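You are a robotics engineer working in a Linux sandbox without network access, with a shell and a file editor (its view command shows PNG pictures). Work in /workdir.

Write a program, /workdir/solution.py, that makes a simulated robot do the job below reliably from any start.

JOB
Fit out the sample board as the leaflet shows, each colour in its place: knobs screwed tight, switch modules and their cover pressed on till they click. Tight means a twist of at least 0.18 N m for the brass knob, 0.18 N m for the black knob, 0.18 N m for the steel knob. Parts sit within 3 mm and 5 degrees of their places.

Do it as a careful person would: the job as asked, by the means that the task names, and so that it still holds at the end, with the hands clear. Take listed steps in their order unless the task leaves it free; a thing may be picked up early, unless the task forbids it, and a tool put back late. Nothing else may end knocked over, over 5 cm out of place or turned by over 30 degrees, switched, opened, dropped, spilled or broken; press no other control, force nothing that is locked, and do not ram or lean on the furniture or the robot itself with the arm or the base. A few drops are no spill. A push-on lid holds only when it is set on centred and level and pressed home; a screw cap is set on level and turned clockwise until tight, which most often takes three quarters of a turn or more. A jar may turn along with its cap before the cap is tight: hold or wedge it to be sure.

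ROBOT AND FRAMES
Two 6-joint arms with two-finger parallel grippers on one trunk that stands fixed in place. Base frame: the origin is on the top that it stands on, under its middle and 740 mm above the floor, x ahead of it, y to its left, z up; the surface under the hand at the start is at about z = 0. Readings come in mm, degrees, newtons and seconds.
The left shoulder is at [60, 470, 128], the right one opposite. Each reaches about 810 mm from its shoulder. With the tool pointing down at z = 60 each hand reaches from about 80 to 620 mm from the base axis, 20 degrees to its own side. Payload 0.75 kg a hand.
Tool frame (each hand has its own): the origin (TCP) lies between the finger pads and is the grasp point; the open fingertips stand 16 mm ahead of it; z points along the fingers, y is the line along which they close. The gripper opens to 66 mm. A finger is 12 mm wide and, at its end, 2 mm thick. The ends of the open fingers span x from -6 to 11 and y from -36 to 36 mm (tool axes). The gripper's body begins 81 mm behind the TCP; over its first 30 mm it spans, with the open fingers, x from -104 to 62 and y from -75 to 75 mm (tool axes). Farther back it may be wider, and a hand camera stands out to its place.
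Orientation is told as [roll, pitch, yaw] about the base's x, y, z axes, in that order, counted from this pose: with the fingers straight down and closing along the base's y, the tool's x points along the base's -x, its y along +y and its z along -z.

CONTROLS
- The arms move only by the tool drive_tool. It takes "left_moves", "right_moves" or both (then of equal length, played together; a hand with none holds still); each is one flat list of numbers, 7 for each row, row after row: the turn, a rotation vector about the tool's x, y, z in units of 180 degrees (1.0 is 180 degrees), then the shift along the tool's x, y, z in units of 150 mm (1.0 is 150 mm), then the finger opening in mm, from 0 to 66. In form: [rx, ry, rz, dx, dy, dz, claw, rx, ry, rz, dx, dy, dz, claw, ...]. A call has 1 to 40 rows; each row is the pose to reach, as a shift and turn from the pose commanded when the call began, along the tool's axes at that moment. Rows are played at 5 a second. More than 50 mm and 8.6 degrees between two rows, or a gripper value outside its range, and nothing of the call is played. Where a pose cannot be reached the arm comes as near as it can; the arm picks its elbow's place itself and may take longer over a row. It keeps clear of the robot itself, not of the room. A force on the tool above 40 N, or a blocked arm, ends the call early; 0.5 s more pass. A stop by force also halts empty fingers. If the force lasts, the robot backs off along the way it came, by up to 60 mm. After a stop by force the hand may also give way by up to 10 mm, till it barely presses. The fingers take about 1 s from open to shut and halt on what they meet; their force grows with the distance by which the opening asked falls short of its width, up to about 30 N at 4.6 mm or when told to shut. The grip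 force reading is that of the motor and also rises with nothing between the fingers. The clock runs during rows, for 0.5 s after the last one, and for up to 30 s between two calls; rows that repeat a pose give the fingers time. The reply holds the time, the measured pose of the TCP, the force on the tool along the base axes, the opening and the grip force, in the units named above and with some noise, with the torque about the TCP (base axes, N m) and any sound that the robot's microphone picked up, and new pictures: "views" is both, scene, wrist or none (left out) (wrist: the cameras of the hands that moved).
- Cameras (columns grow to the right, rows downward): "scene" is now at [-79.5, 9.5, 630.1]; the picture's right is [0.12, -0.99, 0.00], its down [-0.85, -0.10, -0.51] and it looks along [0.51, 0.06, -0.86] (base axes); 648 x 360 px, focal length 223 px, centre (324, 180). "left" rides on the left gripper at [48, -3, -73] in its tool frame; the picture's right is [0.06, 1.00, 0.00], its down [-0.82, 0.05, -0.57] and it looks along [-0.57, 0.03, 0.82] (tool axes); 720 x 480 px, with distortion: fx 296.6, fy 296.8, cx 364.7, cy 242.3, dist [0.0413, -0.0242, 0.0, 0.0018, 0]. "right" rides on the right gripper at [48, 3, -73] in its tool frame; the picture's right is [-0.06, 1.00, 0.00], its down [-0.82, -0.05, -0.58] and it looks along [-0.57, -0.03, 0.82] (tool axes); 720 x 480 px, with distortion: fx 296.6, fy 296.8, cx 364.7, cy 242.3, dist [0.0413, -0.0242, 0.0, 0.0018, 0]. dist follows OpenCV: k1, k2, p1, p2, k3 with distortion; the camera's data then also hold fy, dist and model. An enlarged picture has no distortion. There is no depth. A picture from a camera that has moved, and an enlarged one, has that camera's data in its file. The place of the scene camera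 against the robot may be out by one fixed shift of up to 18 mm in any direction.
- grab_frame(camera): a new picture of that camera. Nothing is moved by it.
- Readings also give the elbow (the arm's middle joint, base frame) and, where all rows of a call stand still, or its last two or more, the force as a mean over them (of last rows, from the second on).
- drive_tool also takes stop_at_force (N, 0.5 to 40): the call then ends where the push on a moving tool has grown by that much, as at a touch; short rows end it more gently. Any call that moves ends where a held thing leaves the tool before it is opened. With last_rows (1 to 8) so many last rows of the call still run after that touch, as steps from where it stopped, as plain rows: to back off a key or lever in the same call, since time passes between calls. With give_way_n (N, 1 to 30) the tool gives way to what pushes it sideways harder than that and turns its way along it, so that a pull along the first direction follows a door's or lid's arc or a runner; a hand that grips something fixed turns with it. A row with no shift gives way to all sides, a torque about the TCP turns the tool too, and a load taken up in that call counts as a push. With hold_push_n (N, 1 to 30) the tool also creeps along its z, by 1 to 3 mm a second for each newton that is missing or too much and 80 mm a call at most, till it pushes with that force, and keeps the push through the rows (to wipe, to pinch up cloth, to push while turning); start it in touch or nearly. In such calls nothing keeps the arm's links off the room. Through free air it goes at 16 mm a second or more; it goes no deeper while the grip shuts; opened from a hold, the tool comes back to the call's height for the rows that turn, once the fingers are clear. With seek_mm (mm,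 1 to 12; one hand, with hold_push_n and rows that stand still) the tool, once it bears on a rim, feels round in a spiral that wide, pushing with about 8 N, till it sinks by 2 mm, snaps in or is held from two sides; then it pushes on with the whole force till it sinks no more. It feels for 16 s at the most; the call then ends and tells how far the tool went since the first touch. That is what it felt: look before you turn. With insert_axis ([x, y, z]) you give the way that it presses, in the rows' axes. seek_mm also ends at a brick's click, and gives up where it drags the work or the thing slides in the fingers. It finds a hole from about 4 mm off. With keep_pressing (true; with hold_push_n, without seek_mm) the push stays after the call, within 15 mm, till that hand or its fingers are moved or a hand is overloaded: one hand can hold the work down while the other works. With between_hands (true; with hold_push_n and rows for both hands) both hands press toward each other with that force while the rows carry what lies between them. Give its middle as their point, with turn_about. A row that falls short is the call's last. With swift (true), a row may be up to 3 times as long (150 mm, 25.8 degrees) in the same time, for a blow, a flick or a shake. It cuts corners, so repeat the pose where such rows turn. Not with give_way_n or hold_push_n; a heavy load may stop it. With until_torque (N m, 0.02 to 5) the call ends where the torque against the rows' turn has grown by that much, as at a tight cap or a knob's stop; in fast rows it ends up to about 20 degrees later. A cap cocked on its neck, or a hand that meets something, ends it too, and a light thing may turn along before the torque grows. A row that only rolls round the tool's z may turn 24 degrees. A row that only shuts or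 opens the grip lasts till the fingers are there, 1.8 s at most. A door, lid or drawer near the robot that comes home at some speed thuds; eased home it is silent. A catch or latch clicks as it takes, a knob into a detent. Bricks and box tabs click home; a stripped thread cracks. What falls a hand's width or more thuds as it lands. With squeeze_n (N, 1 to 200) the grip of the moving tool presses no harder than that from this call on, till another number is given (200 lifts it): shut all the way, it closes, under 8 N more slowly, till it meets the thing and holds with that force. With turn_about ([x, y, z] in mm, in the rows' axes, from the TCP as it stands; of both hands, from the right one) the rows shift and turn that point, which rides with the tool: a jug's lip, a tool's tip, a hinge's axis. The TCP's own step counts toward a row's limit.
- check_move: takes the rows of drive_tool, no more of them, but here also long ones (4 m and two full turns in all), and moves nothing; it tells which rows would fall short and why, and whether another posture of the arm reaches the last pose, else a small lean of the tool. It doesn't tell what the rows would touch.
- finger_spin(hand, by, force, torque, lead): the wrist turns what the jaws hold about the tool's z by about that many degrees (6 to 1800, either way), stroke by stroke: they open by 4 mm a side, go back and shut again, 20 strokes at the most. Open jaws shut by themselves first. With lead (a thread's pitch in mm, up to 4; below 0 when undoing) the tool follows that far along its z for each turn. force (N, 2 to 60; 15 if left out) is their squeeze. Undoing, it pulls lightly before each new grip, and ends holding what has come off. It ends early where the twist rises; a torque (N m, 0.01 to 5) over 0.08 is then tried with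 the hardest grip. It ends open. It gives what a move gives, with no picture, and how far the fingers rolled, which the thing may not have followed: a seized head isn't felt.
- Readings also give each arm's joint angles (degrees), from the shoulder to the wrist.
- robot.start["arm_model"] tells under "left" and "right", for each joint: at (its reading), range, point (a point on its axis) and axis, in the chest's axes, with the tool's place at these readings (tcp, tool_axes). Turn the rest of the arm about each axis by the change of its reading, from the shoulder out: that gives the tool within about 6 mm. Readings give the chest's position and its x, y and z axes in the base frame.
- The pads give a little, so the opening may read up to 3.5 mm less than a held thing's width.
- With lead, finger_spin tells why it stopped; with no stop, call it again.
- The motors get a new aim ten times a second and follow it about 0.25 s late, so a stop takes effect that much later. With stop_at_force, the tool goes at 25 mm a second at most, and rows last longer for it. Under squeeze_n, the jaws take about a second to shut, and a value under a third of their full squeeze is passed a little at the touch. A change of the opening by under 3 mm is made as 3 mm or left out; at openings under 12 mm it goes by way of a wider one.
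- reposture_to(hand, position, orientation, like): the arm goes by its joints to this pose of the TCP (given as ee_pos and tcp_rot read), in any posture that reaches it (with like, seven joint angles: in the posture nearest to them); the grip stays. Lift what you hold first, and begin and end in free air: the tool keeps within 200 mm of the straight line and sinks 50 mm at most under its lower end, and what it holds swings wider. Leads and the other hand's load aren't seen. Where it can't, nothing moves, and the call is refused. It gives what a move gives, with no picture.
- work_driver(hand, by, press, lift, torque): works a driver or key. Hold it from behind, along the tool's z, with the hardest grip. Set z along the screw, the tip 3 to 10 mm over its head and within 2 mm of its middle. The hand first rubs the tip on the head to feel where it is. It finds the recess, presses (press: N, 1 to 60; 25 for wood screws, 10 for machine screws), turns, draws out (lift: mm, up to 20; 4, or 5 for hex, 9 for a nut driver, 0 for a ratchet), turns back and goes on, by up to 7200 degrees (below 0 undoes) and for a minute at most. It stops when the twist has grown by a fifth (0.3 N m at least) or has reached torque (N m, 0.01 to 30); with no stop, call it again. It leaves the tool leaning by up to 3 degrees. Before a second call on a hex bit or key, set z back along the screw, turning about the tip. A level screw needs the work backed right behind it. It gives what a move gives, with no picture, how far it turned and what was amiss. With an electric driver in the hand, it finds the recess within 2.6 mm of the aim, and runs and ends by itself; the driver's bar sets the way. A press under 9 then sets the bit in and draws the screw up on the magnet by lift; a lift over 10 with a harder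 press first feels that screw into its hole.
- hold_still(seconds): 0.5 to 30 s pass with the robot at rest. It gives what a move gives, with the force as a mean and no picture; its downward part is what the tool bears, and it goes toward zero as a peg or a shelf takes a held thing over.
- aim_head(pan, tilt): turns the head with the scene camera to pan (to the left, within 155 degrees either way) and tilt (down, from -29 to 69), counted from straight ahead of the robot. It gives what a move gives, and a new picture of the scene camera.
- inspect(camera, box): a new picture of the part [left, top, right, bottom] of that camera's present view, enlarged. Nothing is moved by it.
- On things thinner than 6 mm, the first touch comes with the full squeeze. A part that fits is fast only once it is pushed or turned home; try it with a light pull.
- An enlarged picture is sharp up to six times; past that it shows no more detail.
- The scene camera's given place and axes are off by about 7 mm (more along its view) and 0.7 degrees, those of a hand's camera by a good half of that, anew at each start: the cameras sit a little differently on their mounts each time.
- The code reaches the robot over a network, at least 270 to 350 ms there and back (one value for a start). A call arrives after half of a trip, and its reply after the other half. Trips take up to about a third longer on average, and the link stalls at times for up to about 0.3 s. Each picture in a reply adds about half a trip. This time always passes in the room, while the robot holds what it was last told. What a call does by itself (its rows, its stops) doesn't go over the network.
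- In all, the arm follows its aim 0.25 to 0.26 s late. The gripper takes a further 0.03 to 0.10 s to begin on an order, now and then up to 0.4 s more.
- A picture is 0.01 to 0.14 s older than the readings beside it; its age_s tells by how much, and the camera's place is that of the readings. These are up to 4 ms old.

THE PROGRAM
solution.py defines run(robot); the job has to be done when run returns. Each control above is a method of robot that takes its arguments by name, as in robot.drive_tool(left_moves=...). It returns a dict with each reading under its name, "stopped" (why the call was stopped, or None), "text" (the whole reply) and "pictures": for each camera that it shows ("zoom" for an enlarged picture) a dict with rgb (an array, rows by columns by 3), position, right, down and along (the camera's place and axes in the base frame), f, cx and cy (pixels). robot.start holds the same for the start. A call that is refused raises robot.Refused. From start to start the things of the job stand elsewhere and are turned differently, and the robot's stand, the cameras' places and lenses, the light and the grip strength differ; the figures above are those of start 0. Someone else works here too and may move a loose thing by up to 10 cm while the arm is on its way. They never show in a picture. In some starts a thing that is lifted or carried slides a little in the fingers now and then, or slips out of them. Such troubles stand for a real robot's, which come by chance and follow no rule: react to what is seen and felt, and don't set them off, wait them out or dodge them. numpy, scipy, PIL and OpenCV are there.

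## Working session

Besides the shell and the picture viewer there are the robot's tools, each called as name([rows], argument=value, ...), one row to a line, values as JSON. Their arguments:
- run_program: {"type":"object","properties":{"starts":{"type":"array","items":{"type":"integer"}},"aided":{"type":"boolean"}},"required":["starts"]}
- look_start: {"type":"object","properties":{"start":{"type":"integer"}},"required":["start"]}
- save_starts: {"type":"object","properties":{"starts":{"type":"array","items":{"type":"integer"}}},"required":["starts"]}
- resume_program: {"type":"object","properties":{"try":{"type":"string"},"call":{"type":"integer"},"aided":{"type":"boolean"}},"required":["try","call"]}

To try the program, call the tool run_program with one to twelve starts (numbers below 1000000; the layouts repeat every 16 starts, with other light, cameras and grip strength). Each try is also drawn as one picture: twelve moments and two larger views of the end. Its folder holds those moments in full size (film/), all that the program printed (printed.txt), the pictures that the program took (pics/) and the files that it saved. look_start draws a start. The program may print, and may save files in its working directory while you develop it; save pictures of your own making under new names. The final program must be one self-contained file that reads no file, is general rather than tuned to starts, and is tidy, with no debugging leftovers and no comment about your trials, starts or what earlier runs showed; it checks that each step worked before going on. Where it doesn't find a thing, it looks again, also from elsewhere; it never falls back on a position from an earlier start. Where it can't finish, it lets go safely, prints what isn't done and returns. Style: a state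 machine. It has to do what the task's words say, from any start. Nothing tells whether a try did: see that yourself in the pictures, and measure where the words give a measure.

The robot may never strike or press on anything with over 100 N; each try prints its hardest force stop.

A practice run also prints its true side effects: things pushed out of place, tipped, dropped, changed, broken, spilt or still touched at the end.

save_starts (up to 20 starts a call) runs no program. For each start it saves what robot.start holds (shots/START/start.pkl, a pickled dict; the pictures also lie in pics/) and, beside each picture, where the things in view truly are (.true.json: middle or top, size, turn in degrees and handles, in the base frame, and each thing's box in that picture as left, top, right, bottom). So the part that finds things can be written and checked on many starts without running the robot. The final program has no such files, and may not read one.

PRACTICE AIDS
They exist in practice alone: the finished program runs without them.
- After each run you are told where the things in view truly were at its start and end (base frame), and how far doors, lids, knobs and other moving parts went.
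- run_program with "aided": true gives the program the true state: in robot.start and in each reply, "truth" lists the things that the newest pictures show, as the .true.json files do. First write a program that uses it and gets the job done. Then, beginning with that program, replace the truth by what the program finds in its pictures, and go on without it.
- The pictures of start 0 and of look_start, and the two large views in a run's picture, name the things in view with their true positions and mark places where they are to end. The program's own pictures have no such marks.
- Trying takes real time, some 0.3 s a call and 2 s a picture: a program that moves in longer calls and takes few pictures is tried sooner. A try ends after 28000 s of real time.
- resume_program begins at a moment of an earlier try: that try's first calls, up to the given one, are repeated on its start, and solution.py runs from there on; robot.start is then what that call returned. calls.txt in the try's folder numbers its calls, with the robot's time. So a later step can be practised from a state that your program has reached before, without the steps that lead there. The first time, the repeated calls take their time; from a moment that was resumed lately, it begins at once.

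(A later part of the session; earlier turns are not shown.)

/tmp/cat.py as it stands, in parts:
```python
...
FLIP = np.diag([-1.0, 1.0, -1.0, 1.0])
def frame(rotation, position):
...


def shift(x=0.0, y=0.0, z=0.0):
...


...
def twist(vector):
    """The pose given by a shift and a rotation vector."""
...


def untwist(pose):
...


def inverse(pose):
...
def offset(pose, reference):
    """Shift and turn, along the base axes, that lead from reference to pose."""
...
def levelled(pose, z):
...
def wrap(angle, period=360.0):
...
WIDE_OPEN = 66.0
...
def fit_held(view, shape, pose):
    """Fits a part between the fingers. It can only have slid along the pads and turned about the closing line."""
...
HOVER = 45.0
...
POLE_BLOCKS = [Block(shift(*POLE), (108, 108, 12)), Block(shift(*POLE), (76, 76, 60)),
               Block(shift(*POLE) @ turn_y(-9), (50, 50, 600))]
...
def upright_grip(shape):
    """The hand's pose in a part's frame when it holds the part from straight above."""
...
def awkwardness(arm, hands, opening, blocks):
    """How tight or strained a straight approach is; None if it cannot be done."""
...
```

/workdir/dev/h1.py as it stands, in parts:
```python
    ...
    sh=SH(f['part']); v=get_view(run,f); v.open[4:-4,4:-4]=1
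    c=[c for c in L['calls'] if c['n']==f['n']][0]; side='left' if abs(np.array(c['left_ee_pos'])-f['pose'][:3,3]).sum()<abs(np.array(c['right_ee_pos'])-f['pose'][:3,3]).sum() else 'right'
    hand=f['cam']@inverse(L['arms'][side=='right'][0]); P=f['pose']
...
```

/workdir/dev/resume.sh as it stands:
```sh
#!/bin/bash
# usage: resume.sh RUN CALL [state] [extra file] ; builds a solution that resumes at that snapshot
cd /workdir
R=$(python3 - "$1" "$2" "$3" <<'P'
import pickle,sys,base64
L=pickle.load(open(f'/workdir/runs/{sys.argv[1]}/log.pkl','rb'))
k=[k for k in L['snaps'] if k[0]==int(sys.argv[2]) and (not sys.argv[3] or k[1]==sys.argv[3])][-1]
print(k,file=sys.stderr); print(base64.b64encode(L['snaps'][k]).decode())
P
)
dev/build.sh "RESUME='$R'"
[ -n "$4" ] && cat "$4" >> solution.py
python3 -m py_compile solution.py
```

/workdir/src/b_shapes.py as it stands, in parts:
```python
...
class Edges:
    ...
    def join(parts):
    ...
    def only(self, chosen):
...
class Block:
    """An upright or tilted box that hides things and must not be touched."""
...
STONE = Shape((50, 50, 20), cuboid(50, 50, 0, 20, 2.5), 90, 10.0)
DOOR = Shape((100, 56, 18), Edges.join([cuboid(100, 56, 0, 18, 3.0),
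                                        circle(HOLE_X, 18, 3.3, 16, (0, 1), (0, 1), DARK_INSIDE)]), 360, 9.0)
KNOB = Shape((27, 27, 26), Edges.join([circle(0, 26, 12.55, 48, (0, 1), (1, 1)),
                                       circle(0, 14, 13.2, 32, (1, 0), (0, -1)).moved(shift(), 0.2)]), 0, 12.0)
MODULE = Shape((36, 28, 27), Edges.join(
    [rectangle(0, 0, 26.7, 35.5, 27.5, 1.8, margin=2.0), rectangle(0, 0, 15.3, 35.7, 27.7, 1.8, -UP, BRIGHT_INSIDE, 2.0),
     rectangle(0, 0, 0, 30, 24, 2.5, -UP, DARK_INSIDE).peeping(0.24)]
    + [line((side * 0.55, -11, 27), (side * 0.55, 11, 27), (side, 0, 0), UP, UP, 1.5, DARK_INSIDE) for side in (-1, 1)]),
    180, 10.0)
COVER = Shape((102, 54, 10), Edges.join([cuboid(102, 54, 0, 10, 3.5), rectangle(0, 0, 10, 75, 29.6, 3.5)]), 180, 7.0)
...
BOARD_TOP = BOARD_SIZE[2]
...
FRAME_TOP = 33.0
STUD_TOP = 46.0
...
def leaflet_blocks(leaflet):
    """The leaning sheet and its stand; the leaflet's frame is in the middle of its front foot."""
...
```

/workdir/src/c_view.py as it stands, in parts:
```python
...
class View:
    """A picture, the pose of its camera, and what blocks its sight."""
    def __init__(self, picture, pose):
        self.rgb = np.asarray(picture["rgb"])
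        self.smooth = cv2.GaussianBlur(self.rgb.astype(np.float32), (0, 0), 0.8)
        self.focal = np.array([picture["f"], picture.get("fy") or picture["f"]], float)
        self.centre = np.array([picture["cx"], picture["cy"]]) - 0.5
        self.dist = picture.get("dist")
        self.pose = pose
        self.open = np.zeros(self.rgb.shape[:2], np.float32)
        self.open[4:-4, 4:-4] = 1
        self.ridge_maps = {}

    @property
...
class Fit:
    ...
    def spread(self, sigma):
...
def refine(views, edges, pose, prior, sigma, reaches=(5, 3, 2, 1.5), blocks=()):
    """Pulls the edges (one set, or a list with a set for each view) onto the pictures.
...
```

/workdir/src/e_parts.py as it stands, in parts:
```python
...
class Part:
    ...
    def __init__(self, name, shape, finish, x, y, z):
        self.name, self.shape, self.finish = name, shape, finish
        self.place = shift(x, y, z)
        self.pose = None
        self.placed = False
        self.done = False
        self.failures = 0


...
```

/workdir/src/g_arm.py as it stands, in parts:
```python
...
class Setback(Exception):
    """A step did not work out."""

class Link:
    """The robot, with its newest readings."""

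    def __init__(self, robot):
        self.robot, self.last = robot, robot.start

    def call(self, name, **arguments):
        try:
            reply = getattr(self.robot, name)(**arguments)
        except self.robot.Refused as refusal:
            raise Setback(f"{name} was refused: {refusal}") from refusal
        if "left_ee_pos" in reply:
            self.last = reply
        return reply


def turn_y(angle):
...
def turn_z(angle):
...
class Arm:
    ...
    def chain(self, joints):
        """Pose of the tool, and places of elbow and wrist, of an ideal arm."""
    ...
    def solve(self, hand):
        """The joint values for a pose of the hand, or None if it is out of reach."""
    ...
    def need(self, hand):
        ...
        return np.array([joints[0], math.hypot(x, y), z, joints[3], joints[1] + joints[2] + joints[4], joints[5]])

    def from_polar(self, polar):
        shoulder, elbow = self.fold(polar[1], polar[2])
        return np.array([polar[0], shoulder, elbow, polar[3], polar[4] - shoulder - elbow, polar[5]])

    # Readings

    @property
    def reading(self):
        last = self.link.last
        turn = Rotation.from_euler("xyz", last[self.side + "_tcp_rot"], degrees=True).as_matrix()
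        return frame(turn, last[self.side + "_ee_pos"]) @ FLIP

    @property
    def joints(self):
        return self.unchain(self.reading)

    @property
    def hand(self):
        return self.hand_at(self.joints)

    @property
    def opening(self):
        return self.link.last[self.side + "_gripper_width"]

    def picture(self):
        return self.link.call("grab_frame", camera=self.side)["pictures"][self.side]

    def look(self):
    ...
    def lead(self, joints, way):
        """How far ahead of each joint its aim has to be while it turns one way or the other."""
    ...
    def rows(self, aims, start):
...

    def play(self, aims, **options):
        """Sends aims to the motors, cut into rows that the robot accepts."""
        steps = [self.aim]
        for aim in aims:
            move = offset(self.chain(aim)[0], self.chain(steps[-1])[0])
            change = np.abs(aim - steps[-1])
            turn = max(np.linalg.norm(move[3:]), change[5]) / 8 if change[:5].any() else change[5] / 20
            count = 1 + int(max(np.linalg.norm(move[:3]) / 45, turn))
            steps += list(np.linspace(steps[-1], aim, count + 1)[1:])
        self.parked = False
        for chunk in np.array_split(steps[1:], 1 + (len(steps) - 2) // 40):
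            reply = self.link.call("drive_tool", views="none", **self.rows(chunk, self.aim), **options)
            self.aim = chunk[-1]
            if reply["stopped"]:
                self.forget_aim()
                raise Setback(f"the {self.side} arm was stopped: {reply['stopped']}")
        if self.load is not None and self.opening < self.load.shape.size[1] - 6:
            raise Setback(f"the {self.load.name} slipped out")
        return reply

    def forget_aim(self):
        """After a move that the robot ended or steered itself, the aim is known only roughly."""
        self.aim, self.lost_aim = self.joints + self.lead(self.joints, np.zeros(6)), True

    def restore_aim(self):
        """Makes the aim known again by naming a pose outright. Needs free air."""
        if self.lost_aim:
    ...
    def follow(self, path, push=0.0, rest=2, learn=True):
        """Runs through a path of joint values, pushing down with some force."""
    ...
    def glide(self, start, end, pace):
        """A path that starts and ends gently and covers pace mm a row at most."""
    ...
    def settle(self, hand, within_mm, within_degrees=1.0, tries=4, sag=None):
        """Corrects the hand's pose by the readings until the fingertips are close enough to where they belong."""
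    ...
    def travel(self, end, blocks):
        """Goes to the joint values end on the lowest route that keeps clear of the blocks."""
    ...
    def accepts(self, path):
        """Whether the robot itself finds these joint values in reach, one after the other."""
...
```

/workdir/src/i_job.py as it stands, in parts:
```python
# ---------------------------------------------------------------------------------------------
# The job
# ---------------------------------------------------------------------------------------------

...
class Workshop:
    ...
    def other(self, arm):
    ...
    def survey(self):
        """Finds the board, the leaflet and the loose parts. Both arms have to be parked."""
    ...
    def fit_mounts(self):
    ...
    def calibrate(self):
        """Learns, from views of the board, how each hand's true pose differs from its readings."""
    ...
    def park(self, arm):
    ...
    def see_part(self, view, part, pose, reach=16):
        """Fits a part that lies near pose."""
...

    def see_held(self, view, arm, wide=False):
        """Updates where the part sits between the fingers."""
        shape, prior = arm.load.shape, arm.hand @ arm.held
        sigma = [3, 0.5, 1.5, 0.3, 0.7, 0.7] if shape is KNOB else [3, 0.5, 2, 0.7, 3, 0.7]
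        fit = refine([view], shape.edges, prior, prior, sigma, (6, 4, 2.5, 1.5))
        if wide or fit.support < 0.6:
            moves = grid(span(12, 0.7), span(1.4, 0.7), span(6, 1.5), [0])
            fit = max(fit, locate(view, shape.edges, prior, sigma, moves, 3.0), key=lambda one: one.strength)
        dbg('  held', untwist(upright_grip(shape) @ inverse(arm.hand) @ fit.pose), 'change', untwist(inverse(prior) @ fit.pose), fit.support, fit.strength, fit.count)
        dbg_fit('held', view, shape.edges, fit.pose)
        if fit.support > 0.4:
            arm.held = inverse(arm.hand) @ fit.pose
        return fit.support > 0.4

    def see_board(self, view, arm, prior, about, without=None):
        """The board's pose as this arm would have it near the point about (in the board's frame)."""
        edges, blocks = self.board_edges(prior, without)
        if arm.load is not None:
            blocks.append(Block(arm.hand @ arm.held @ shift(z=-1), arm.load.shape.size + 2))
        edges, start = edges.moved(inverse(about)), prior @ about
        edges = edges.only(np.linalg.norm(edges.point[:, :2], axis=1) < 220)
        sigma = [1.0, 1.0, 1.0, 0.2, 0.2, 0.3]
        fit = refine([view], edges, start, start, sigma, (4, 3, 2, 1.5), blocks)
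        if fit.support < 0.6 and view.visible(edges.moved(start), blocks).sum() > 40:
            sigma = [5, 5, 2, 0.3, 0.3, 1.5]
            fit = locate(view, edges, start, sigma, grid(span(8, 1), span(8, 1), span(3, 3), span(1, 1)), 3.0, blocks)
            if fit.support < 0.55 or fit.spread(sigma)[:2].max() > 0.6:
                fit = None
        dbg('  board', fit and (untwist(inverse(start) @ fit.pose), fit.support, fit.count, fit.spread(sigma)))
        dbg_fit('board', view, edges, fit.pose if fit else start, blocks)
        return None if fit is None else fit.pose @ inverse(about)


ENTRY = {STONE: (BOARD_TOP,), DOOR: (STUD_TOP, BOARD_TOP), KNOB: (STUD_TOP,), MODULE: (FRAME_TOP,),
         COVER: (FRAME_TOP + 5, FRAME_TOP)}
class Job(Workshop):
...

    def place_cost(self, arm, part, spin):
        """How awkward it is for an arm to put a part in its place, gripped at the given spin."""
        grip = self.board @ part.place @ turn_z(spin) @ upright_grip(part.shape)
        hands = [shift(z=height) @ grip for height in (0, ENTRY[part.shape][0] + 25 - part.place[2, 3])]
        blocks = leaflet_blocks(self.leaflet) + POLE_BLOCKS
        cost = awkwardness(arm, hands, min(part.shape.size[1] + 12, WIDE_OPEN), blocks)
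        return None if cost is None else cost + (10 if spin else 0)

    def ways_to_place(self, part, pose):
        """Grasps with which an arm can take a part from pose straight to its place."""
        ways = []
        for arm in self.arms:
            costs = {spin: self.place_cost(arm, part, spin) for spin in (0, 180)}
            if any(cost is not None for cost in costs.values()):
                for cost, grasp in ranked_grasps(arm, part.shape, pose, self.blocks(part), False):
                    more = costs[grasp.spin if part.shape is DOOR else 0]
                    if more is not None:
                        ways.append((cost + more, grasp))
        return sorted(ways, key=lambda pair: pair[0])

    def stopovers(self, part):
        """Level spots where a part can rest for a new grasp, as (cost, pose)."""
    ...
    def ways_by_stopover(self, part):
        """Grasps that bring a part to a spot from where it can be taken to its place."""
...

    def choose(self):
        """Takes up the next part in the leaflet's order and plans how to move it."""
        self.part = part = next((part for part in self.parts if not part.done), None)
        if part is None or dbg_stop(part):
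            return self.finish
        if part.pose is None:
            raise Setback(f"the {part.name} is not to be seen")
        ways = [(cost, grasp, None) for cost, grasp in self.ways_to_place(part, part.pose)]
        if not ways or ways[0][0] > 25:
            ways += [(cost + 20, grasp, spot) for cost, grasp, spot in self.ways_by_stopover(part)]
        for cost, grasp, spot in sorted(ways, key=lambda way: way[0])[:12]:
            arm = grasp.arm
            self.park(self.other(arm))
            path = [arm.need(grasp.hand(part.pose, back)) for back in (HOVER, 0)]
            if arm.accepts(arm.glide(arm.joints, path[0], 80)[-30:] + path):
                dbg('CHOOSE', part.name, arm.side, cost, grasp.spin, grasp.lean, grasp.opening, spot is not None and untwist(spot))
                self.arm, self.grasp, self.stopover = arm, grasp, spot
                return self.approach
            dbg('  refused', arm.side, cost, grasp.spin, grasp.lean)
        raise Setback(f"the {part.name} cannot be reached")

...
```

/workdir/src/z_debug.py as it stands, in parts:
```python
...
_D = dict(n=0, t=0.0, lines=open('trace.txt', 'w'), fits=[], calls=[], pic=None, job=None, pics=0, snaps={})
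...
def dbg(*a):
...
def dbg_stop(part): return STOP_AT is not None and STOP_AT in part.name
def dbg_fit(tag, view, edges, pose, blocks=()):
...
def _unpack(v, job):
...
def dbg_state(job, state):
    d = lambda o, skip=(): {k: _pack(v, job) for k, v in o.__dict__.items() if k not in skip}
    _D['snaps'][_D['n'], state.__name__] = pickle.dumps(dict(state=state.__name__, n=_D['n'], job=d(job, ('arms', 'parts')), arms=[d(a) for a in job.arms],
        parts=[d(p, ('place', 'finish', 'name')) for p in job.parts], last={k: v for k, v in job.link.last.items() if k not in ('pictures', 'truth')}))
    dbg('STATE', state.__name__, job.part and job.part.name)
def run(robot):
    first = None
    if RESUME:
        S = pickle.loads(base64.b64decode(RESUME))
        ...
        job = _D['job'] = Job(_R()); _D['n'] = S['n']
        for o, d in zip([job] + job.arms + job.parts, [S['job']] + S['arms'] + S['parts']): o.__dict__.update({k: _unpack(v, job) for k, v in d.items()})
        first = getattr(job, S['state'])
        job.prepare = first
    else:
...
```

```bash
cd /workdir; sed -i "s/if c\['n'\]==f\['n'\]\]\[0\]; side/if c['n']<=f['n'] and 'left_ee_pos' in c][-1]; side/" dev/h1.py; python3 dev/h1.py 017_start1 016_start1 012_start1
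```

```text
017_start1 330 far switch m [ 0.4   0.11 -1.36 -0.09 -0.72 -0.13] 1.00 0.87 err [0.01 0.05 0.06] 0.12s
017_start1 333 far switch m [ 0.19 -0.04 -1.42 -0.04 -0.14 -0.27] 0.89 0.75 err [0.31 1.66 1.56] 0.11s
017_start1 336 far switch m [-0.   -0.06 -1.24 -0.19  0.04 -0.22] 0.83 0.72 err [0.02 0.01 0.04] 0.11s
017_start1 379 near switch  [ 0.46  0.1  -1.37 -0.05 -0.34  0.18] 0.84 0.77 err [0.17 0.18 0.18] 0.11s
017_start1 382 near switch  [-0.44  0.04 -1.11 -0.07  1.4   0.07] 0.81 0.70 err [0.15 0.37 0.75] 0.11s
017_start1 385 near switch  [ 0.02  0.02 -1.21 -0.07  0.53  0.08] 0.76 0.64 err [0.24 0.17 0.77] 0.11s
017_start1 437 switch cover [ 0.27 -0.13 -0.08  0.18 -0.2  -0.24] 0.97 0.80 err [0.03 0.23 0.32] 0.13s
017_start1 440 switch cover [ 0.13 -0.17 -0.47  0.34 -1.03  0.  ] 0.83 0.76 err [0.06 0.58 0.94] 0.12s
017_start1 443 switch cover [ 0.16 -0.02  0.12  0.29 -0.09 -0.24] 0.91 0.86 err [0.01 0.06 0.09] 0.12s
016_start1 333 brass knob [ 0.15  0.02 -0.44 -0.04 -0.11  0.  ] 0.90 0.73 err [0.69 0.85 0.43] 0.07s
016_start1 336 brass knob [ 0.06 -0.   -0.45 -0.08 -0.1   0.  ] 0.93 0.69 err [0.64 0.86 0.37] 0.07s
016_start1 339 brass knob [ 0.4   0.   -0.71 -0.09 -0.45  0.  ] 0.88 0.66 err [0.87 1.   0.64] 0.08s
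012_start1 66 marble sampl [-0.23 -0.02  0.21  0.07  0.01  0.08] 1.00 0.91 err [0.   0.   0.01] 0.11s
012_start1 69 marble sampl [-0.26 -0.02  0.22 -0.02  0.18  0.04] 1.00 0.90 err [0.   0.   0.02] 0.10s
012_start1 86 marble sampl [ 0.59  0.09  0.21  0.25 -0.17  0.14] 1.00 0.89 err [0.01 0.01 0.03] 0.10s
012_start1 89 marble sampl [ 0.59  0.1   0.24  0.31 -0.17  0.16] 1.00 0.92 err [0.37 0.4  0.6 ] 0.10s
012_start1 92 marble sampl [ 0.57  0.11  0.25  0.32 -0.23  0.18] 1.00 0.93 err [0.01 0.01 0.01] 0.10s
012_start1 117 granite samp [ 0.14  0.01  2.9  -0.21 -0.52  0.33] 0.83 0.65 err [0.08 0.09 0.15] 0.10s
012_start1 120 granite samp [ 0.04 -0.05  2.89 -0.61 -0.31 -0.13] 0.88 0.73 err [0.31 0.35 0.48] 0.10s
012_start1 123 granite samp [ 0.03 -0.06  3.16 -0.46 -0.46 -0.07] 0.91 0.80 err [0.01 0.1  1.85] 0.10s
012_start1 149 limestone sa [ 1.01 -0.08  1.43  0.02 -0.2  -0.28] 1.00 0.82 err [0.01 0.01 0.03] 0.10s
012_start1 152 limestone sa [ 0.95 -0.04  1.48  0.03 -0.06 -0.32] 1.00 0.91 err [0.1  0.08 0.23] 0.10s
012_start1 155 limestone sa [ 0.95 -0.03  1.49  0.04 -0.13 -0.31] 1.00 0.94 err [0.01 0.   0.01] 0.10s
012_start1 175 terrazzo sam [-1.36 -0.04 -0.25  0.11  0.11 -0.21] 1.00 0.76 err [0.05 0.02 0.19] 0.10s
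012_start1 178 terrazzo sam [-1.41  0.   -0.18  0.11  0.2  -0.2 ] 1.00 0.93 err [0.   0.   0.02] 0.10s
012_start1 181 terrazzo sam [-1.42  0.01 -0.17  0.14  0.14 -0.19] 1.00 0.95 err [0.   0.   0.01] 0.10s
012_start1 210 blue door [ 0.37 -0.04  0.33 -0.11 -0.3  -0.21] 0.91 0.84 err [0.17 0.4  0.43] 0.11s
012_start1 213 blue door [ 0.36 -0.02  0.41 -0.07 -0.38 -0.21] 0.92 0.90 err [0.   0.01 0.01] 0.11s
012_start1 216 blue door [ 0.34 -0.01  0.43 -0.02 -0.34 -0.2 ] 0.91 0.90 err [0.58 0.27 0.27] 0.11s
012_start1 243 white door [-0.84  0.01 -1.01 -0.13 -0.18  0.06] 0.87 0.86 err [0.   0.01 0.01] 0.11s
012_start1 246 white door [-0.88 -0.02 -0.96 -0.12 -0.28  0.05] 0.84 0.83 err [0.   0.   0.01] 0.11s
012_start1 249 white door [-0.89 -0.02 -0.94 -0.14 -0.23  0.05] 0.85 0.85 err [0.   0.   0.01] 0.11s
012_start1 273 green door [ 0.78 -0.04  0.17 -0.05 -0.07 -0.15] 0.94 0.62 err [0.02 0.07 0.04] 0.11s
012_start1 276 green door [ 0.1  -0.04  0.57 -0.16 -0.25 -0.1 ] 0.92 0.89 err [0.   0.01 0.02] 0.11s
012_start1 297 green door [ 0.92 -0.   -0.35  0.06 -0.26 -0.01] 0.98 0.96 err [0.   0.   0.01] 0.11s
012_start1 300 green door [ 0.92  0.02 -0.32  0.15 -0.25 -0.02] 0.96 0.84 err [0.04 0.09 0.13] 0.10s
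012_start1 303 green door [ 0.88  0.02 -0.32  0.09 -0.25  0.  ] 0.97 0.88 err [0.   0.   0.01] 0.10s
```

```bash
cd /workdir; python3 - <<'E'
s=open('src/c_view.py').read()
s=s.replace("""        self.open = np.zeros(self.rgb.shape[:2], np.float32)
        self.open[4:-4, 4:-4] = 1
        self.ridge_maps = {}
""","""        self.open = np.pad(np.ones(np.subtract(self.rgb.shape[:2], 8), np.float32), 4)
        self.ridge_maps = {}
        self.picture = picture
""")
open('src/c_view.py','w').write(s)

s=open('src/g_arm.py').read()
s=s.replace("""        self.robot, self.last = robot, robot.start
""","""        self.robot, self.last, self.clicks = robot, robot.start, 0
""")
s=s.replace("""            self.last = reply
        return reply
""","""            self.last = reply
        self.clicks += any(word in str(reply.get("heard")) for word in ("snap", "click"))
        return reply
""")
s=s.replace('''class Link:
    """The robot, with its newest readings."""''','''class Link:
    """The robot, with its newest readings and the number of clicks that it has heard."""''')
s=s.replace("""    def picture(self):""","""    @property
    def resistance(self):
        \"\"\"The torque against a clockwise turn of the hand, in N m.\"\"\"
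        return -float(np.dot(self.link.last[self.side + "_ft_torque"], self.reading[:3, 2]))

    def holds(self, shape):
        return abs(self.opening - shape.size[1] + 1.2) < 3.5

    def picture(self):""")
a=s.index("    def play(self"); b=s.index("    def forget_aim")
s=s[:a]+'''    def play(self, aims, **options):
        """Sends aims to the motors, cut into rows that the robot accepts."""
        steps = [self.aim]
        for aim in aims:
            move, change = offset(self.chain(aim)[0], self.chain(steps[-1])[0]), np.abs(aim - steps[-1])
            turn = max(np.linalg.norm(move[3:]), change[5]) / (8 if change[:5].any() or options else 20)
            steps += list(np.linspace(steps[-1], aim, 2 + int(max(np.linalg.norm(move[:3]) / 45, turn)))[1:])
        self.parked = False
        for chunk in np.array_split(steps[1:], 1 + (len(steps) - 2) // 40):
            reply = self.link.call("drive_tool", views="none", **self.rows(chunk, self.aim), **options)
            self.aim = chunk[-1]
            if reply["stopped"]:
                self.forget_aim()
                if options and "torque" in reply["stopped"]:
                    break
                raise Setback(f"the {self.side} arm was stopped: {reply['stopped']}")
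        if self.load is not None and not self.holds(self.load.shape):
            raise Setback(f"the {self.load.name} slipped out")
        return reply

    def roll(self, angle, rest=0, **options):
        """Turns the last joint alone, clockwise as seen from behind the hand."""
        self.way[5] = np.sign(angle)
        return self.play([self.aim + [0, 0, 0, 0, 0, angle]] * (1 + rest), **options)

'''+s[b:]
open('src/g_arm.py','w').write(s)

s=open('src/e_parts.py').read()
s=s.replace("""        self.placed = False
        self.done = False
""","""        self.placed = self.fastened = self.done = False
""")
open('src/e_parts.py','w').write(s)

s=open('src/i_job.py').read()
a=s.index("    def see_held("); b=s.index("    def see_board(")
s=s[:a]+'''    def see_held(self, view, arm):
        """Updates where the part sits between the fingers."""
        prior = arm.hand @ arm.held
        view = View(view.picture, view.pose)
        fit = fit_held(view, arm.load.shape, prior)
        dbg('  held', untwist(upright_grip(arm.load.shape) @ inverse(arm.hand) @ fit.pose), 'change', untwist(inverse(prior) @ fit.pose), fit.support, fit.strength, fit.count)
        dbg_fit('held', view, arm.load.shape.edges, fit.pose)
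        if fit.support < 0.45:
            raise Setback(f"the {arm.load.name} is not as it should be between the fingers")
        arm.held = inverse(arm.hand) @ fit.pose

'''+s[b:]
a=s.index("ENTRY = ")
open('src/i_shop.py','w').write(s[:a].replace("# The job\n","# The workshop\n"))
job=s[a:]
a=job.index("    def place_cost("); b=job.index("    def choose(")
plan=job[a:b]
open('/tmp/plan.txt','w').write(plan)
E
rm src/i_job.py
cat > src/k_job.py <<'E'
# ---------------------------------------------------------------------------------------------
# The job
# ---------------------------------------------------------------------------------------------

THREAD_LENGTH = 5.0
TIGHT_TORQUE = 0.18
MOST_FAILURES = 8


class Job(Planner):
    """The state machine. Each state does one step, checks it, and returns the next state."""

    def __init__(self, robot):
        super().__init__(robot)
        self.part = self.arm = self.grasp = self.stopover = self.local_board = None
        self.spin, self.clicks, self.drag, self.setbacks = 0, 0, 0.0, 0

    def run(self):
        state = self.prepare
        while state is not None:
            dbg_state(self, state)
            try:
                state = state()
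            except Setback as setback:
                print(f"{state.__name__}: {setback}")
                dbg('SETBACK', state.__name__, setback)
                self.setbacks += 1
                if self.part is not None:
                    self.part.failures += 1
                state = self.recover if self.setbacks < 30 else None

    def prepare(self):
        for arm in self.arms:
            self.park(arm)
        self.link.call("aim_head", pan=0, tilt=58)
        self.fit_mounts()
        self.survey()
        self.calibrate()
        return self.choose

    def choose(self):
        """Takes up the next part in the leaflet's order and plans how to move it."""
        self.part = part = next((part for part in self.parts if not part.done), None)
        if part is None or part.failures >= MOST_FAILURES or dbg_stop(part):
            return self.finish
        if part.placed:
            self.arm, self.spin = self.arm_for_place(part)
            self.local_board = self.board
            self.park(self.other(self.arm))
            self.arm.travel(self.arm.need(self.over_part(HOVER)), self.blocks())
            return self.check
        if part.pose is None:
            part.failures += 3
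            raise Setback(f"the {part.name} is not to be seen")
        ways = [(cost, grasp, None) for cost, grasp in self.ways_to_place(part, part.pose)]
        if not ways or ways[0][0] > 25:
            ways += [(cost + 20, grasp, spot) for cost, grasp, spot in self.ways_by_stopover(part)]
        for cost, grasp, spot in sorted(ways, key=lambda way: way[0])[:12]:
            arm = grasp.arm
            self.park(self.other(arm))
            path = [arm.need(grasp.hand(part.pose, back)) for back in (HOVER, 0)]
            if arm.accepts(arm.glide(arm.joints, path[0], 80)[-30:] + path):
                dbg('CHOOSE', part.name, arm.side, cost, grasp.spin, grasp.lean, grasp.opening, spot is not None and untwist(spot))
                self.arm, self.grasp, self.stopover = arm, grasp, spot
                return self.approach
            dbg('  refused', arm.side, cost, grasp.spin, grasp.lean)
        raise Setback(f"the {part.name} cannot be reached")

    # Taking a part

    def sight_part(self, reach):
        """Finds the part with the hand's camera; tells if it lies where it was thought to."""
        part = self.part
        fit = self.see_part(self.arm.look(), part, part.pose, reach)
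        if fit.support < 0.55:
            raise Setback(f"the {part.name} is not where it was")
        change, part.pose = untwist(inverse(part.pose) @ fit.pose), fit.pose
        return np.linalg.norm(change[:2]) < 10 and abs(change[5]) < 10

    def approach(self):
        """Brings the open hand over the part."""
        arm, part, grasp = self.arm, self.part, self.grasp
        arm.claw = grasp.opening
        arm.travel(arm.need(grasp.hand(part.pose, HOVER)), self.blocks())
        if not self.sight_part(16):
            arm.move(grasp.hand(part.pose, HOVER))
            self.sight_part(6)
        arm.move(grasp.hand(part.pose, part.shape.grip_depth + 12))
        self.sight_part(3)
        return self.take

    def take(self):
        """Lowers the fingers beside the part, shuts them and lifts it."""
        arm, part, grasp = self.arm, self.part, self.grasp
        above = grasp.hand(part.pose, part.shape.grip_depth + 7)
        arm.move(above)
        arm.settle(above, 1.5, 1.5, sag=3)
        arm.move(grasp.hand(part.pose), 6)
        if not arm.settle(grasp.hand(part.pose), 1.2, 1.5) and not arm.settle(grasp.hand(part.pose), 2.5, 3, 0):
            raise Setback(f"the fingers do not get down beside the {part.name}")
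        arm.grip(0, 6)
        dbg('  grip', arm.opening, arm.link.last[arm.side + '_gripper_force'])
        if not arm.holds(part.shape):
            raise Setback(f"the fingers did not shut on the {part.name}")
        slip = untwist(grasp.grip @ inverse(arm.hand) @ part.pose @ turn_z(grasp.spin))
        arm.held = inverse(grasp.grip) @ twist(slip * [1, 0, 1, 0, 1, 0])
        arm.load, part.pose = part, None
        arm.move(arm.hand @ shift(z=-25))
        self.see_held(arm.look(), arm)
        return self.bring if self.stopover is None else self.set_down

    def set_down(self):
        """Rests the part on a stopover and lets go of it."""
        arm, part, spot = self.arm, self.part, self.stopover
        arm.travel(arm.need(shift(z=25) @ spot @ inverse(arm.held)), self.blocks())
        view = arm.look()
        self.see_held(view, arm)
        if spot[2, 3] > 5:
            about = inverse(self.board) @ spot
            spot = self.see_board(view, arm, self.board, about) @ about
        down = spot @ inverse(arm.held)
        arm.move(shift(z=7) @ down)
        arm.settle(shift(z=7) @ down, 2.0, 1.5, sag=3)
        for depth in (0, 3, 6):
            arm.move(shift(z=-depth) @ down, 3, push=3.0)
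            dbg('  set down', offset(arm.hand, down))
            if arm.hand[2, 3] > down[2, 3] - depth - 1.5:
                break
        part.pose = levelled(arm.hand @ arm.held, self.stopover[2, 3])
        self.let_go()
        return self.choose

    def let_go(self):
        """Stops pushing, opens the fingers and draws them back."""
        arm = self.arm
        arm.load = None
        arm.relax()
        arm.grip(arm.opening + 12)
        self.draw_back()

    def draw_back(self):
        arm, start = self.arm, self.arm.hand
        arm.move(start @ shift(z=-14), 5, learn=False, rest=0)
        for height in (HOVER, 0.7 * HOVER, 0.5 * HOVER):
            if arm.solve(start @ shift(z=-height)) is not None:
                arm.move(start @ shift(z=-height), learn=not arm.lost_aim)
                break
        arm.restore_aim()

    # Putting it in its place

    def place_at(self, height):
        """The part's pose with its underside at some height over the table, straight over its place."""
        return self.local_board @ shift(z=height - self.part.place[2, 3]) @ self.part.place @ turn_z(self.spin)

    def over_place(self, height):
        """The hand's pose that holds the part so. A knob is turned by the hand, so the hand has to be upright."""
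        held = self.arm.held
        if self.part.shape is KNOB:
            held = frame(FLIP[:3, :3], held[:3, 3])
        return self.place_at(height) @ inverse(held)

    def over_part(self, back=0.0):
        """The pose of the empty hand at the part in its place."""
        return self.place_at(self.part.place[2, 3] + back) @ upright_grip(self.part.shape)

    def height(self):
        """How high the underside of the held part is over the table."""
        return (inverse(self.local_board) @ self.arm.hand @ self.arm.held)[2, 3]

    def sight_place(self):
        view = self.arm.look()
        self.see_held(view, self.arm)
        self.local_board = self.see_board(view, self.arm, self.local_board, self.part.place)

    def bring(self):
        """Carries the part over its place and finds the place with the hand's camera."""
        arm, part = self.arm, self.part
        self.local_board, self.clicks = self.board, self.link.clicks
        self.spin = self.grasp.spin if part.shape is DOOR else self.arm_for_place(part, arm)[1]
        arm.travel(arm.need(self.over_place(ENTRY[part.shape] + 20)), self.blocks())
        self.sight_place()
        return self.insert

    def circle(self, radius, push):
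        """Feels round the place's middle while it pushes lightly."""
        arm, hand = self.arm, self.over_place(self.height())
        turns = np.radians(np.arange(0, 406, 45)) if radius else []
        poses = [shift(radius * math.cos(turn), radius * math.sin(turn)) @ hand for turn in turns]
        arm.follow([arm.need(pose) for pose in poses + [hand] for _ in range(2)], push=push)
        dbg('  circle', radius, 'height', self.height(), 'miss', offset(arm.hand, self.over_place(self.height())), arm.link.last[arm.side + '_contact_force'])

    def lower(self, floor, good_enough):
        """Lowers the part step by step; where it is held up, circles till it goes on. Tells if it got down."""
        arm, radii = self.arm, [0.0, 1.2, 2.0, 3.0]
        for _ in range(14):
            before = self.height()
            arm.move(self.over_place(max(floor, before - 6)), 2.0, learn=False)
            dbg('  lower', self.height(), 'miss', offset(arm.hand, self.over_place(self.height())), arm.link.last[arm.side + '_contact_force'])
            while before - 1.5 < self.height() >= good_enough:
                if not radii:
                    return False
                self.circle(radii.pop(0), 5.0)
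            if self.height() < good_enough:
                return True
        return False

    def insert(self):
        """Lines the part up just over its place and lowers it in."""
        arm, part = self.arm, self.part
        entry, floor = ENTRY[part.shape], part.place[2, 3]
        for attempt in range(3):
            arm.move(self.over_place(entry + 6), 6)
            self.sight_place()
            arm.settle(self.over_place(entry + 3), 0.6, 0.7, 6, sag=1.5)
            if part.shape is KNOB:
                self.lower(floor + 2, entry + 0.5)
                self.circle(1.2 * attempt, 4.0)
                if self.thread_catches():
                    break
            elif self.lower(floor - 1, floor + 3.0):
                self.circle(0, 6.0)
                break
        else:
            raise Setback(f"the {part.name} does not go in")
        part.placed = True
        self.let_go()
        return self.check

    def thread_catches(self):
        """Gives the knob its first turn and tries it with a light pull."""
        arm, start = self.arm, self.arm.joints[5]
        arm.roll(150 - start, until_torque=0.15)
        self.drag = arm.resistance
        before, hand = self.height(), arm.hand
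        arm.move(shift(z=5) @ hand, 2.5, learn=False)
        rise = self.height() - before
        dbg('  pull', before, rise, self.drag, arm.link.last[arm.side + '_contact_force'])
        if rise < 2.0:
            return True
        arm.move(shift(z=10) @ hand, 4, learn=False)
        arm.restore_aim()
        return False

    def check(self):
        """Looks whether the part sits in its place, and goes on to fasten it if it needs that."""
        arm, part = self.arm, self.part
        if arm.opening < part.shape.size[1] + 8:
            arm.grip(part.shape.size[1] + 14)
        view = arm.look()
        self.local_board = self.see_board(view, arm, self.local_board, part.place, part)
        if not self.sits(view, part, self.local_board):
            part.placed = part.fastened = False
            raise Setback(f"the {part.name} does not sit in its place")
        if part.shape in (STONE, DOOR) or part.fastened:
            part.done = True
            return self.choose
        return self.screw if part.shape is KNOB else self.press

    # Fastening it

    def grip_knob(self, wound):
        """Shuts the fingers on the knob on its stud, with the last joint wound to some angle."""
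        arm = self.arm
        arm.relax()
        arm.grip(KNOB.size[1] + 13, 1)
        arm.roll(wound - arm.aim[5])
        self.spin = wrap(self.spin + arm.need(self.over_part(2))[5] - wound)
        self.spin = wrap(self.spin + arm.need(self.over_part(2))[5] - wound)
        if not arm.settle(self.over_part(2), 0.7, 1.0, 5, sag=1.8) and not arm.settle(self.over_part(2), 2.5, 2.5, 0, 3.5):
            raise Setback("the fingers do not get down beside the knob")
        arm.grip(0, 2)
        if not arm.holds(KNOB):
            raise Setback("the fingers did not shut on the knob")

    def screw(self):
        """Runs the knob down its thread, stroke by stroke, till the twist rises."""
        arm = self.arm
        arm.move(self.over_part(22))
        arm.settle(self.over_part(22), 1.5, 1.5, sag=3)
        arm.move(self.over_part(2), 6)
        for _ in range(12):
            self.grip_knob(-150)
            reply = arm.roll(300, until_torque=0.1)
            dbg('  stroke', arm.joints[5], arm.resistance, offset(arm.hand, self.over_part(2))[:3], arm.link.last[arm.side + '_contact_force'])
            if reply["stopped"] or arm.resistance > self.drag + 0.12:
                self.let_go()
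                return self.tighten
            self.drag = (self.drag + arm.resistance) / 2
        raise Setback(f"the {self.part.name} does not get tight")

    def tighten(self):
        """Takes a fresh, centred grip and twists in small steps till the torque is well over what is asked."""
        arm, part = self.arm, self.part
        self.spin = self.arm_for_place(part, arm)[1]
        arm.move(self.over_part(30))
        self.local_board = self.see_board(arm.look(), arm, self.local_board, part.place)
        arm.move(self.over_part(2), 6)
        self.grip_knob(arm.joints[5])
        twists = []
        while len(twists) < 14 and max(twists, default=0) < 1.5 * TIGHT_TORQUE:
            arm.roll(1.5, rest=3)
            twists.append(arm.resistance - self.drag)
            if len(twists) > 4 and min(twists[-3:]) > 1.15 * TIGHT_TORQUE and twists[-1] < twists[-3] + 0.015:
                break
        dbg('  twists', np.array(twists), self.drag, offset(arm.hand, self.over_part(2))[:3])
        self.let_go()
        part.fastened = len(twists) > 1 and np.mean(sorted(twists)[-2:]) > 1.1 * TIGHT_TORQUE
        if not part.fastened:
            part.failures += 1
        return self.check if part.failures < MOST_FAILURES else self.finish

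    def press(self):
        """Presses on the part with the fingertips, harder and harder, till it clicks."""
        arm, part = self.arm, self.part
        if self.link.clicks == self.clicks:
            arm.grip(40 if part.shape is COVER else 0, 2)
            top = self.over_part(part.shape.grip_depth)
            above = shift(z=14 if part.shape is COVER else 8) @ top
            arm.move(above)
            arm.settle(above, 1.0, 1.5, sag=2)
            arm.move(shift(z=1) @ top, 2.5, learn=False)
            for push in range(6, 36, 4):
                arm.follow([arm.need(shift(z=arm.hand[2, 3] - top[2, 3]) @ top)] * 2, push=push)
                dbg('  press', push, offset(arm.hand, top), arm.link.last[arm.side + '_contact_force'])
                if self.link.clicks > self.clicks or arm.link.last[arm.side + "_contact_force"][2] > 33:
                    break
            arm.relax()
            self.draw_back()
        if self.link.clicks == self.clicks:
            raise Setback(f"the {part.name} did not click")
        part.fastened = True
        return self.check

    # When something has gone wrong

    def recover(self):
        """Gets the hand empty and out of the way, then looks at the table anew."""
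        arm = self.arm
        if arm is not None and not arm.parked:
            if arm.load is not None and arm.holds(arm.load.shape):
                self.draw_back()
                self.stopover = self.spot_for_load(arm)
                return self.set_down
            if arm.load is not None:
                arm.load = None
                self.draw_back()
                arm.grip(WIDE_OPEN)
                dbg_fit('drop', arm.look(), self.part.shape.edges, arm.hand @ arm.held)
            else:
                self.let_go()
        for arm in self.arms:
            self.park(arm)
        self.survey()
        return self.choose

    def finish(self):
        for arm in self.arms:
            self.park(arm)
        missing = [part.name for part in self.parts if not part.done]
        print("Not done: " + ", ".join(missing) if missing else "The sample board is fitted out.")


def run(robot):
    Job(robot).run()
E
python3 - <<'E'
plan=open('/tmp/plan.txt').read()
a=plan.index("    def place_cost("); b=plan.index("    def ways_to_place(")
plan='''    def place_cost(self, arm, part, spin):
        """How awkward it is for an arm to put a part in its place, gripped at the given spin."""
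        grip = self.board @ part.place @ turn_z(spin) @ upright_grip(part.shape)
        hands = [shift(z=height) @ grip for height in (0, ENTRY[part.shape] + 25 - part.place[2, 3])]
        blocks = leaflet_blocks(self.leaflet) + POLE_BLOCKS
        cost = awkwardness(arm, hands, min(part.shape.size[1] + 12, WIDE_OPEN), blocks)
        if cost is None:
            return None
        return cost + (abs(arm.solve(grip)[5] + 50) / 20 if part.shape is KNOB else 10 if spin else 0)

    def arm_for_place(self, part, *arms):
        """The arm and the spin of its hand that suit a part's place best."""
        spins = range(-180, 180, 30) if part.shape is KNOB else (0, 180)
        ways = [(self.place_cost(arm, part, spin), arm, spin) for arm in arms or self.arms for spin in spins]
        ways = [way for way in ways if way[0] is not None]
        if not ways:
            raise Setback(f"the place of the {part.name} is out of reach")
        return min(ways, key=lambda way: way[0])[1:]

'''+plan[b:]
plan+='''    def spot_for_load(self, arm):
        """The nearest stopover on which an arm can rest what it holds."""
        part, ways = arm.load, []
        for cost, spot in self.stopovers(part):
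            for turn in range(0, 360, 90):
                hands = [shift(z=height) @ spot @ turn_z(turn) @ inverse(arm.held) for height in (0, 30)]
                more = awkwardness(arm, hands, min(arm.opening + 12, WIDE_OPEN), self.blocks(part))
                if more is not None:
                    move = offset(hands[0], arm.hand)
                    ways.append((cost + more + np.linalg.norm(move[:3]) / 50 + abs(move[5]) / 30, spot @ turn_z(turn)))
        if not ways:
            raise Setback(f"there is no room to put the {part.name} down")
        return min(ways, key=lambda way: way[0])[1]


'''
open('/workdir/src/j_plan.py','w').write('''ENTRY = {STONE: BOARD_TOP, DOOR: STUD_TOP, KNOB: STUD_TOP, MODULE: FRAME_TOP, COVER: FRAME_TOP + 5}


class Planner(Workshop):
    """Works out which hand takes a part, how, and where it rests the part if the other hand has to go on."""

'''+plan)
s=open('/workdir/src/i_shop.py').read()
s=s.replace("""                fit = None
        dbg('  board', fit and (untwist(inverse(start) @ fit.pose), fit.support, fit.count, fit.spread(sigma)))
        dbg_fit('board', view, edges, fit.pose if fit else start, blocks)
        return None if fit is None else fit.pose @ inverse(about)
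""","""                dbg_fit('board', view, edges, start, blocks)
                raise Setback("the board is not where it was")
        dbg('  board', untwist(inverse(start) @ fit.pose), fit.support, fit.count, fit.spread(sigma))
        dbg_fit('board', view, edges, fit.pose, blocks)
        return fit.pose @ inverse(about)

    def sits(self, view, part, board):
        \"\"\"Whether a picture shows a part in its place; one that is not yet fastened stands a little proud.\"\"\"
        proud = 0.0 if part.fastened else {KNOB: 4.5, MODULE: 1.0, COVER: 1.0}.get(part.shape, 0.0)
        expected, shape = board @ part.place @ shift(z=proud), part.shape
        edges = shape.edges.only(shape.edges.point[:, 2] > shape.height / 2)
        blocks = [Block(board @ other.place, other.shape.size - 2) for other in self.parts
                  if other.placed and other is not part and other.shape is not COVER]
        fit = refine([view], edges, expected, expected, [0.7, 0.7, 1 + proud / 2, 0.7, 0.7, 1], (5, 3, 2, 1.5), blocks)
        error = untwist(inverse(expected) @ fit.pose)
        dbg('  sits', part.name, error, fit.support, fit.strength, fit.count)
        dbg_fit('part', view, edges, fit.pose, blocks)
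        return (fit.support > 0.6 and math.hypot(*error[:2]) < 2.2 and abs(error[2]) < 2.2 + proud
                and np.abs(error[3:]).max() < 3)
""")
open('/workdir/src/i_shop.py','w').write(s)
s=open('/workdir/src/g_arm.py').read()
s=s.replace("""    def forget_aim(self):""","""    def relax(self):
        \"\"\"Stops pushing, pulling and twisting.\"\"\"
        self.play([self.joints + self.lead(self.joints, np.zeros(6))])

    def forget_aim(self):""")
open('/workdir/src/g_arm.py','w').write(s)
s=open('/workdir/src/z_debug.py').read()
s=s.replace("o.__dict__.update({k: _unpack(v, job) for k, v in d.items()})\n        first","o.__dict__.update({k: _unpack(v, job) for k, v in d.items()})\n        job.link.clicks = S.get('clicks', 0)\n        first").replace("dict(state=state.__name__, n=_D['n'],","dict(state=state.__name__, n=_D['n'], clicks=job.link.clicks,")
open('/workdir/src/z_debug.py','w').write(s)
E
dev/resume.sh 012_start1 318 choose
```

```text
1929 ../solution.py(318, 'choose')
```

resume_program(try="012_start1", call=318)

```text
start 1: the program ran to its end; ended at 1721 s after 575 calls; force stops 0; side effects: none; picture: runs/018_start1/film.png
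truly, at the start (base frame, mm): marble sample middle [397.0, -199.0, 10.0], turned -50.0 degrees; granite sample middle [148.0, -32.0, 10.0], turned 162.0 degrees; limestone sample middle [209.0, -205.0, 10.0], turned -153.0 degrees; terrazzo sample middle [425.0, -354.0, 10.0], turned -59.0 degrees; blue door sample middle [345.0, 407.0, 9.0], turned 38.0 degrees; white door sample middle [103.0, 68.0, 9.0], turned 3.0 degrees; green door sample middle [307.0, 291.0, 9.0], turned -109.0 degrees; brass knob middle [562.0, 418.0, 13.0], turned -32.0 degrees; black knob middle [412.0, 247.0, 13.0], turned 76.0 degrees; steel knob middle [166.0, 295.0, 13.0], turned -97.0 degrees; switch module middle [473.0, -219.0, 14.0], turned 143.0 degrees; switch module middle [321.0, -235.0, 14.0], turned -145.0 degrees; switch cover middle [261.0, -350.0, 5.0], turned 169.0 degrees; sample board middle [360.0, 35.0, 23.0], turned -90.0 degrees; leaflet middle [604.0, 56.0, 133.0], turned -92.0 degrees
truly, at the end (base frame, mm): marble sample middle [284.0, 161.0, 31.0], turned -89.0 degrees; granite sample middle [286.0, 76.0, 31.0], turned -178.0 degrees; limestone sample middle [288.0, -10.0, 31.0], turned -179.0 degrees; terrazzo sample middle [290.0, -94.0, 31.0], turned -89.0 degrees; blue door sample middle [390.0, 163.0, 30.0], turned -89.0 degrees; white door sample middle [392.0, 78.0, 30.0], turned -88.0 degrees; green door sample middle [394.0, -7.0, 30.0], turned -89.0 degrees; brass knob middle [370.0, 163.0, 52.0], turned -39.0 degrees; black knob middle [372.0, 78.0, 52.0], turned 70.0 degrees; steel knob middle [374.0, -7.0, 52.0], turned 15.0 degrees; switch module middle [377.0, -92.0, 32.0], turned -89.0 degrees; switch module middle [414.0, -92.0,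 32.0], turned -89.0 degrees; switch cover middle [288.0, -97.0, 43.0], turned 91.0 degrees
bring: the board is not where it was
bring: the board is not where it was
approach: the switch cover is not where it was
choose: the switch cover is not to be seen
choose: the switch cover is not to be seen
Not done: switch cover
```

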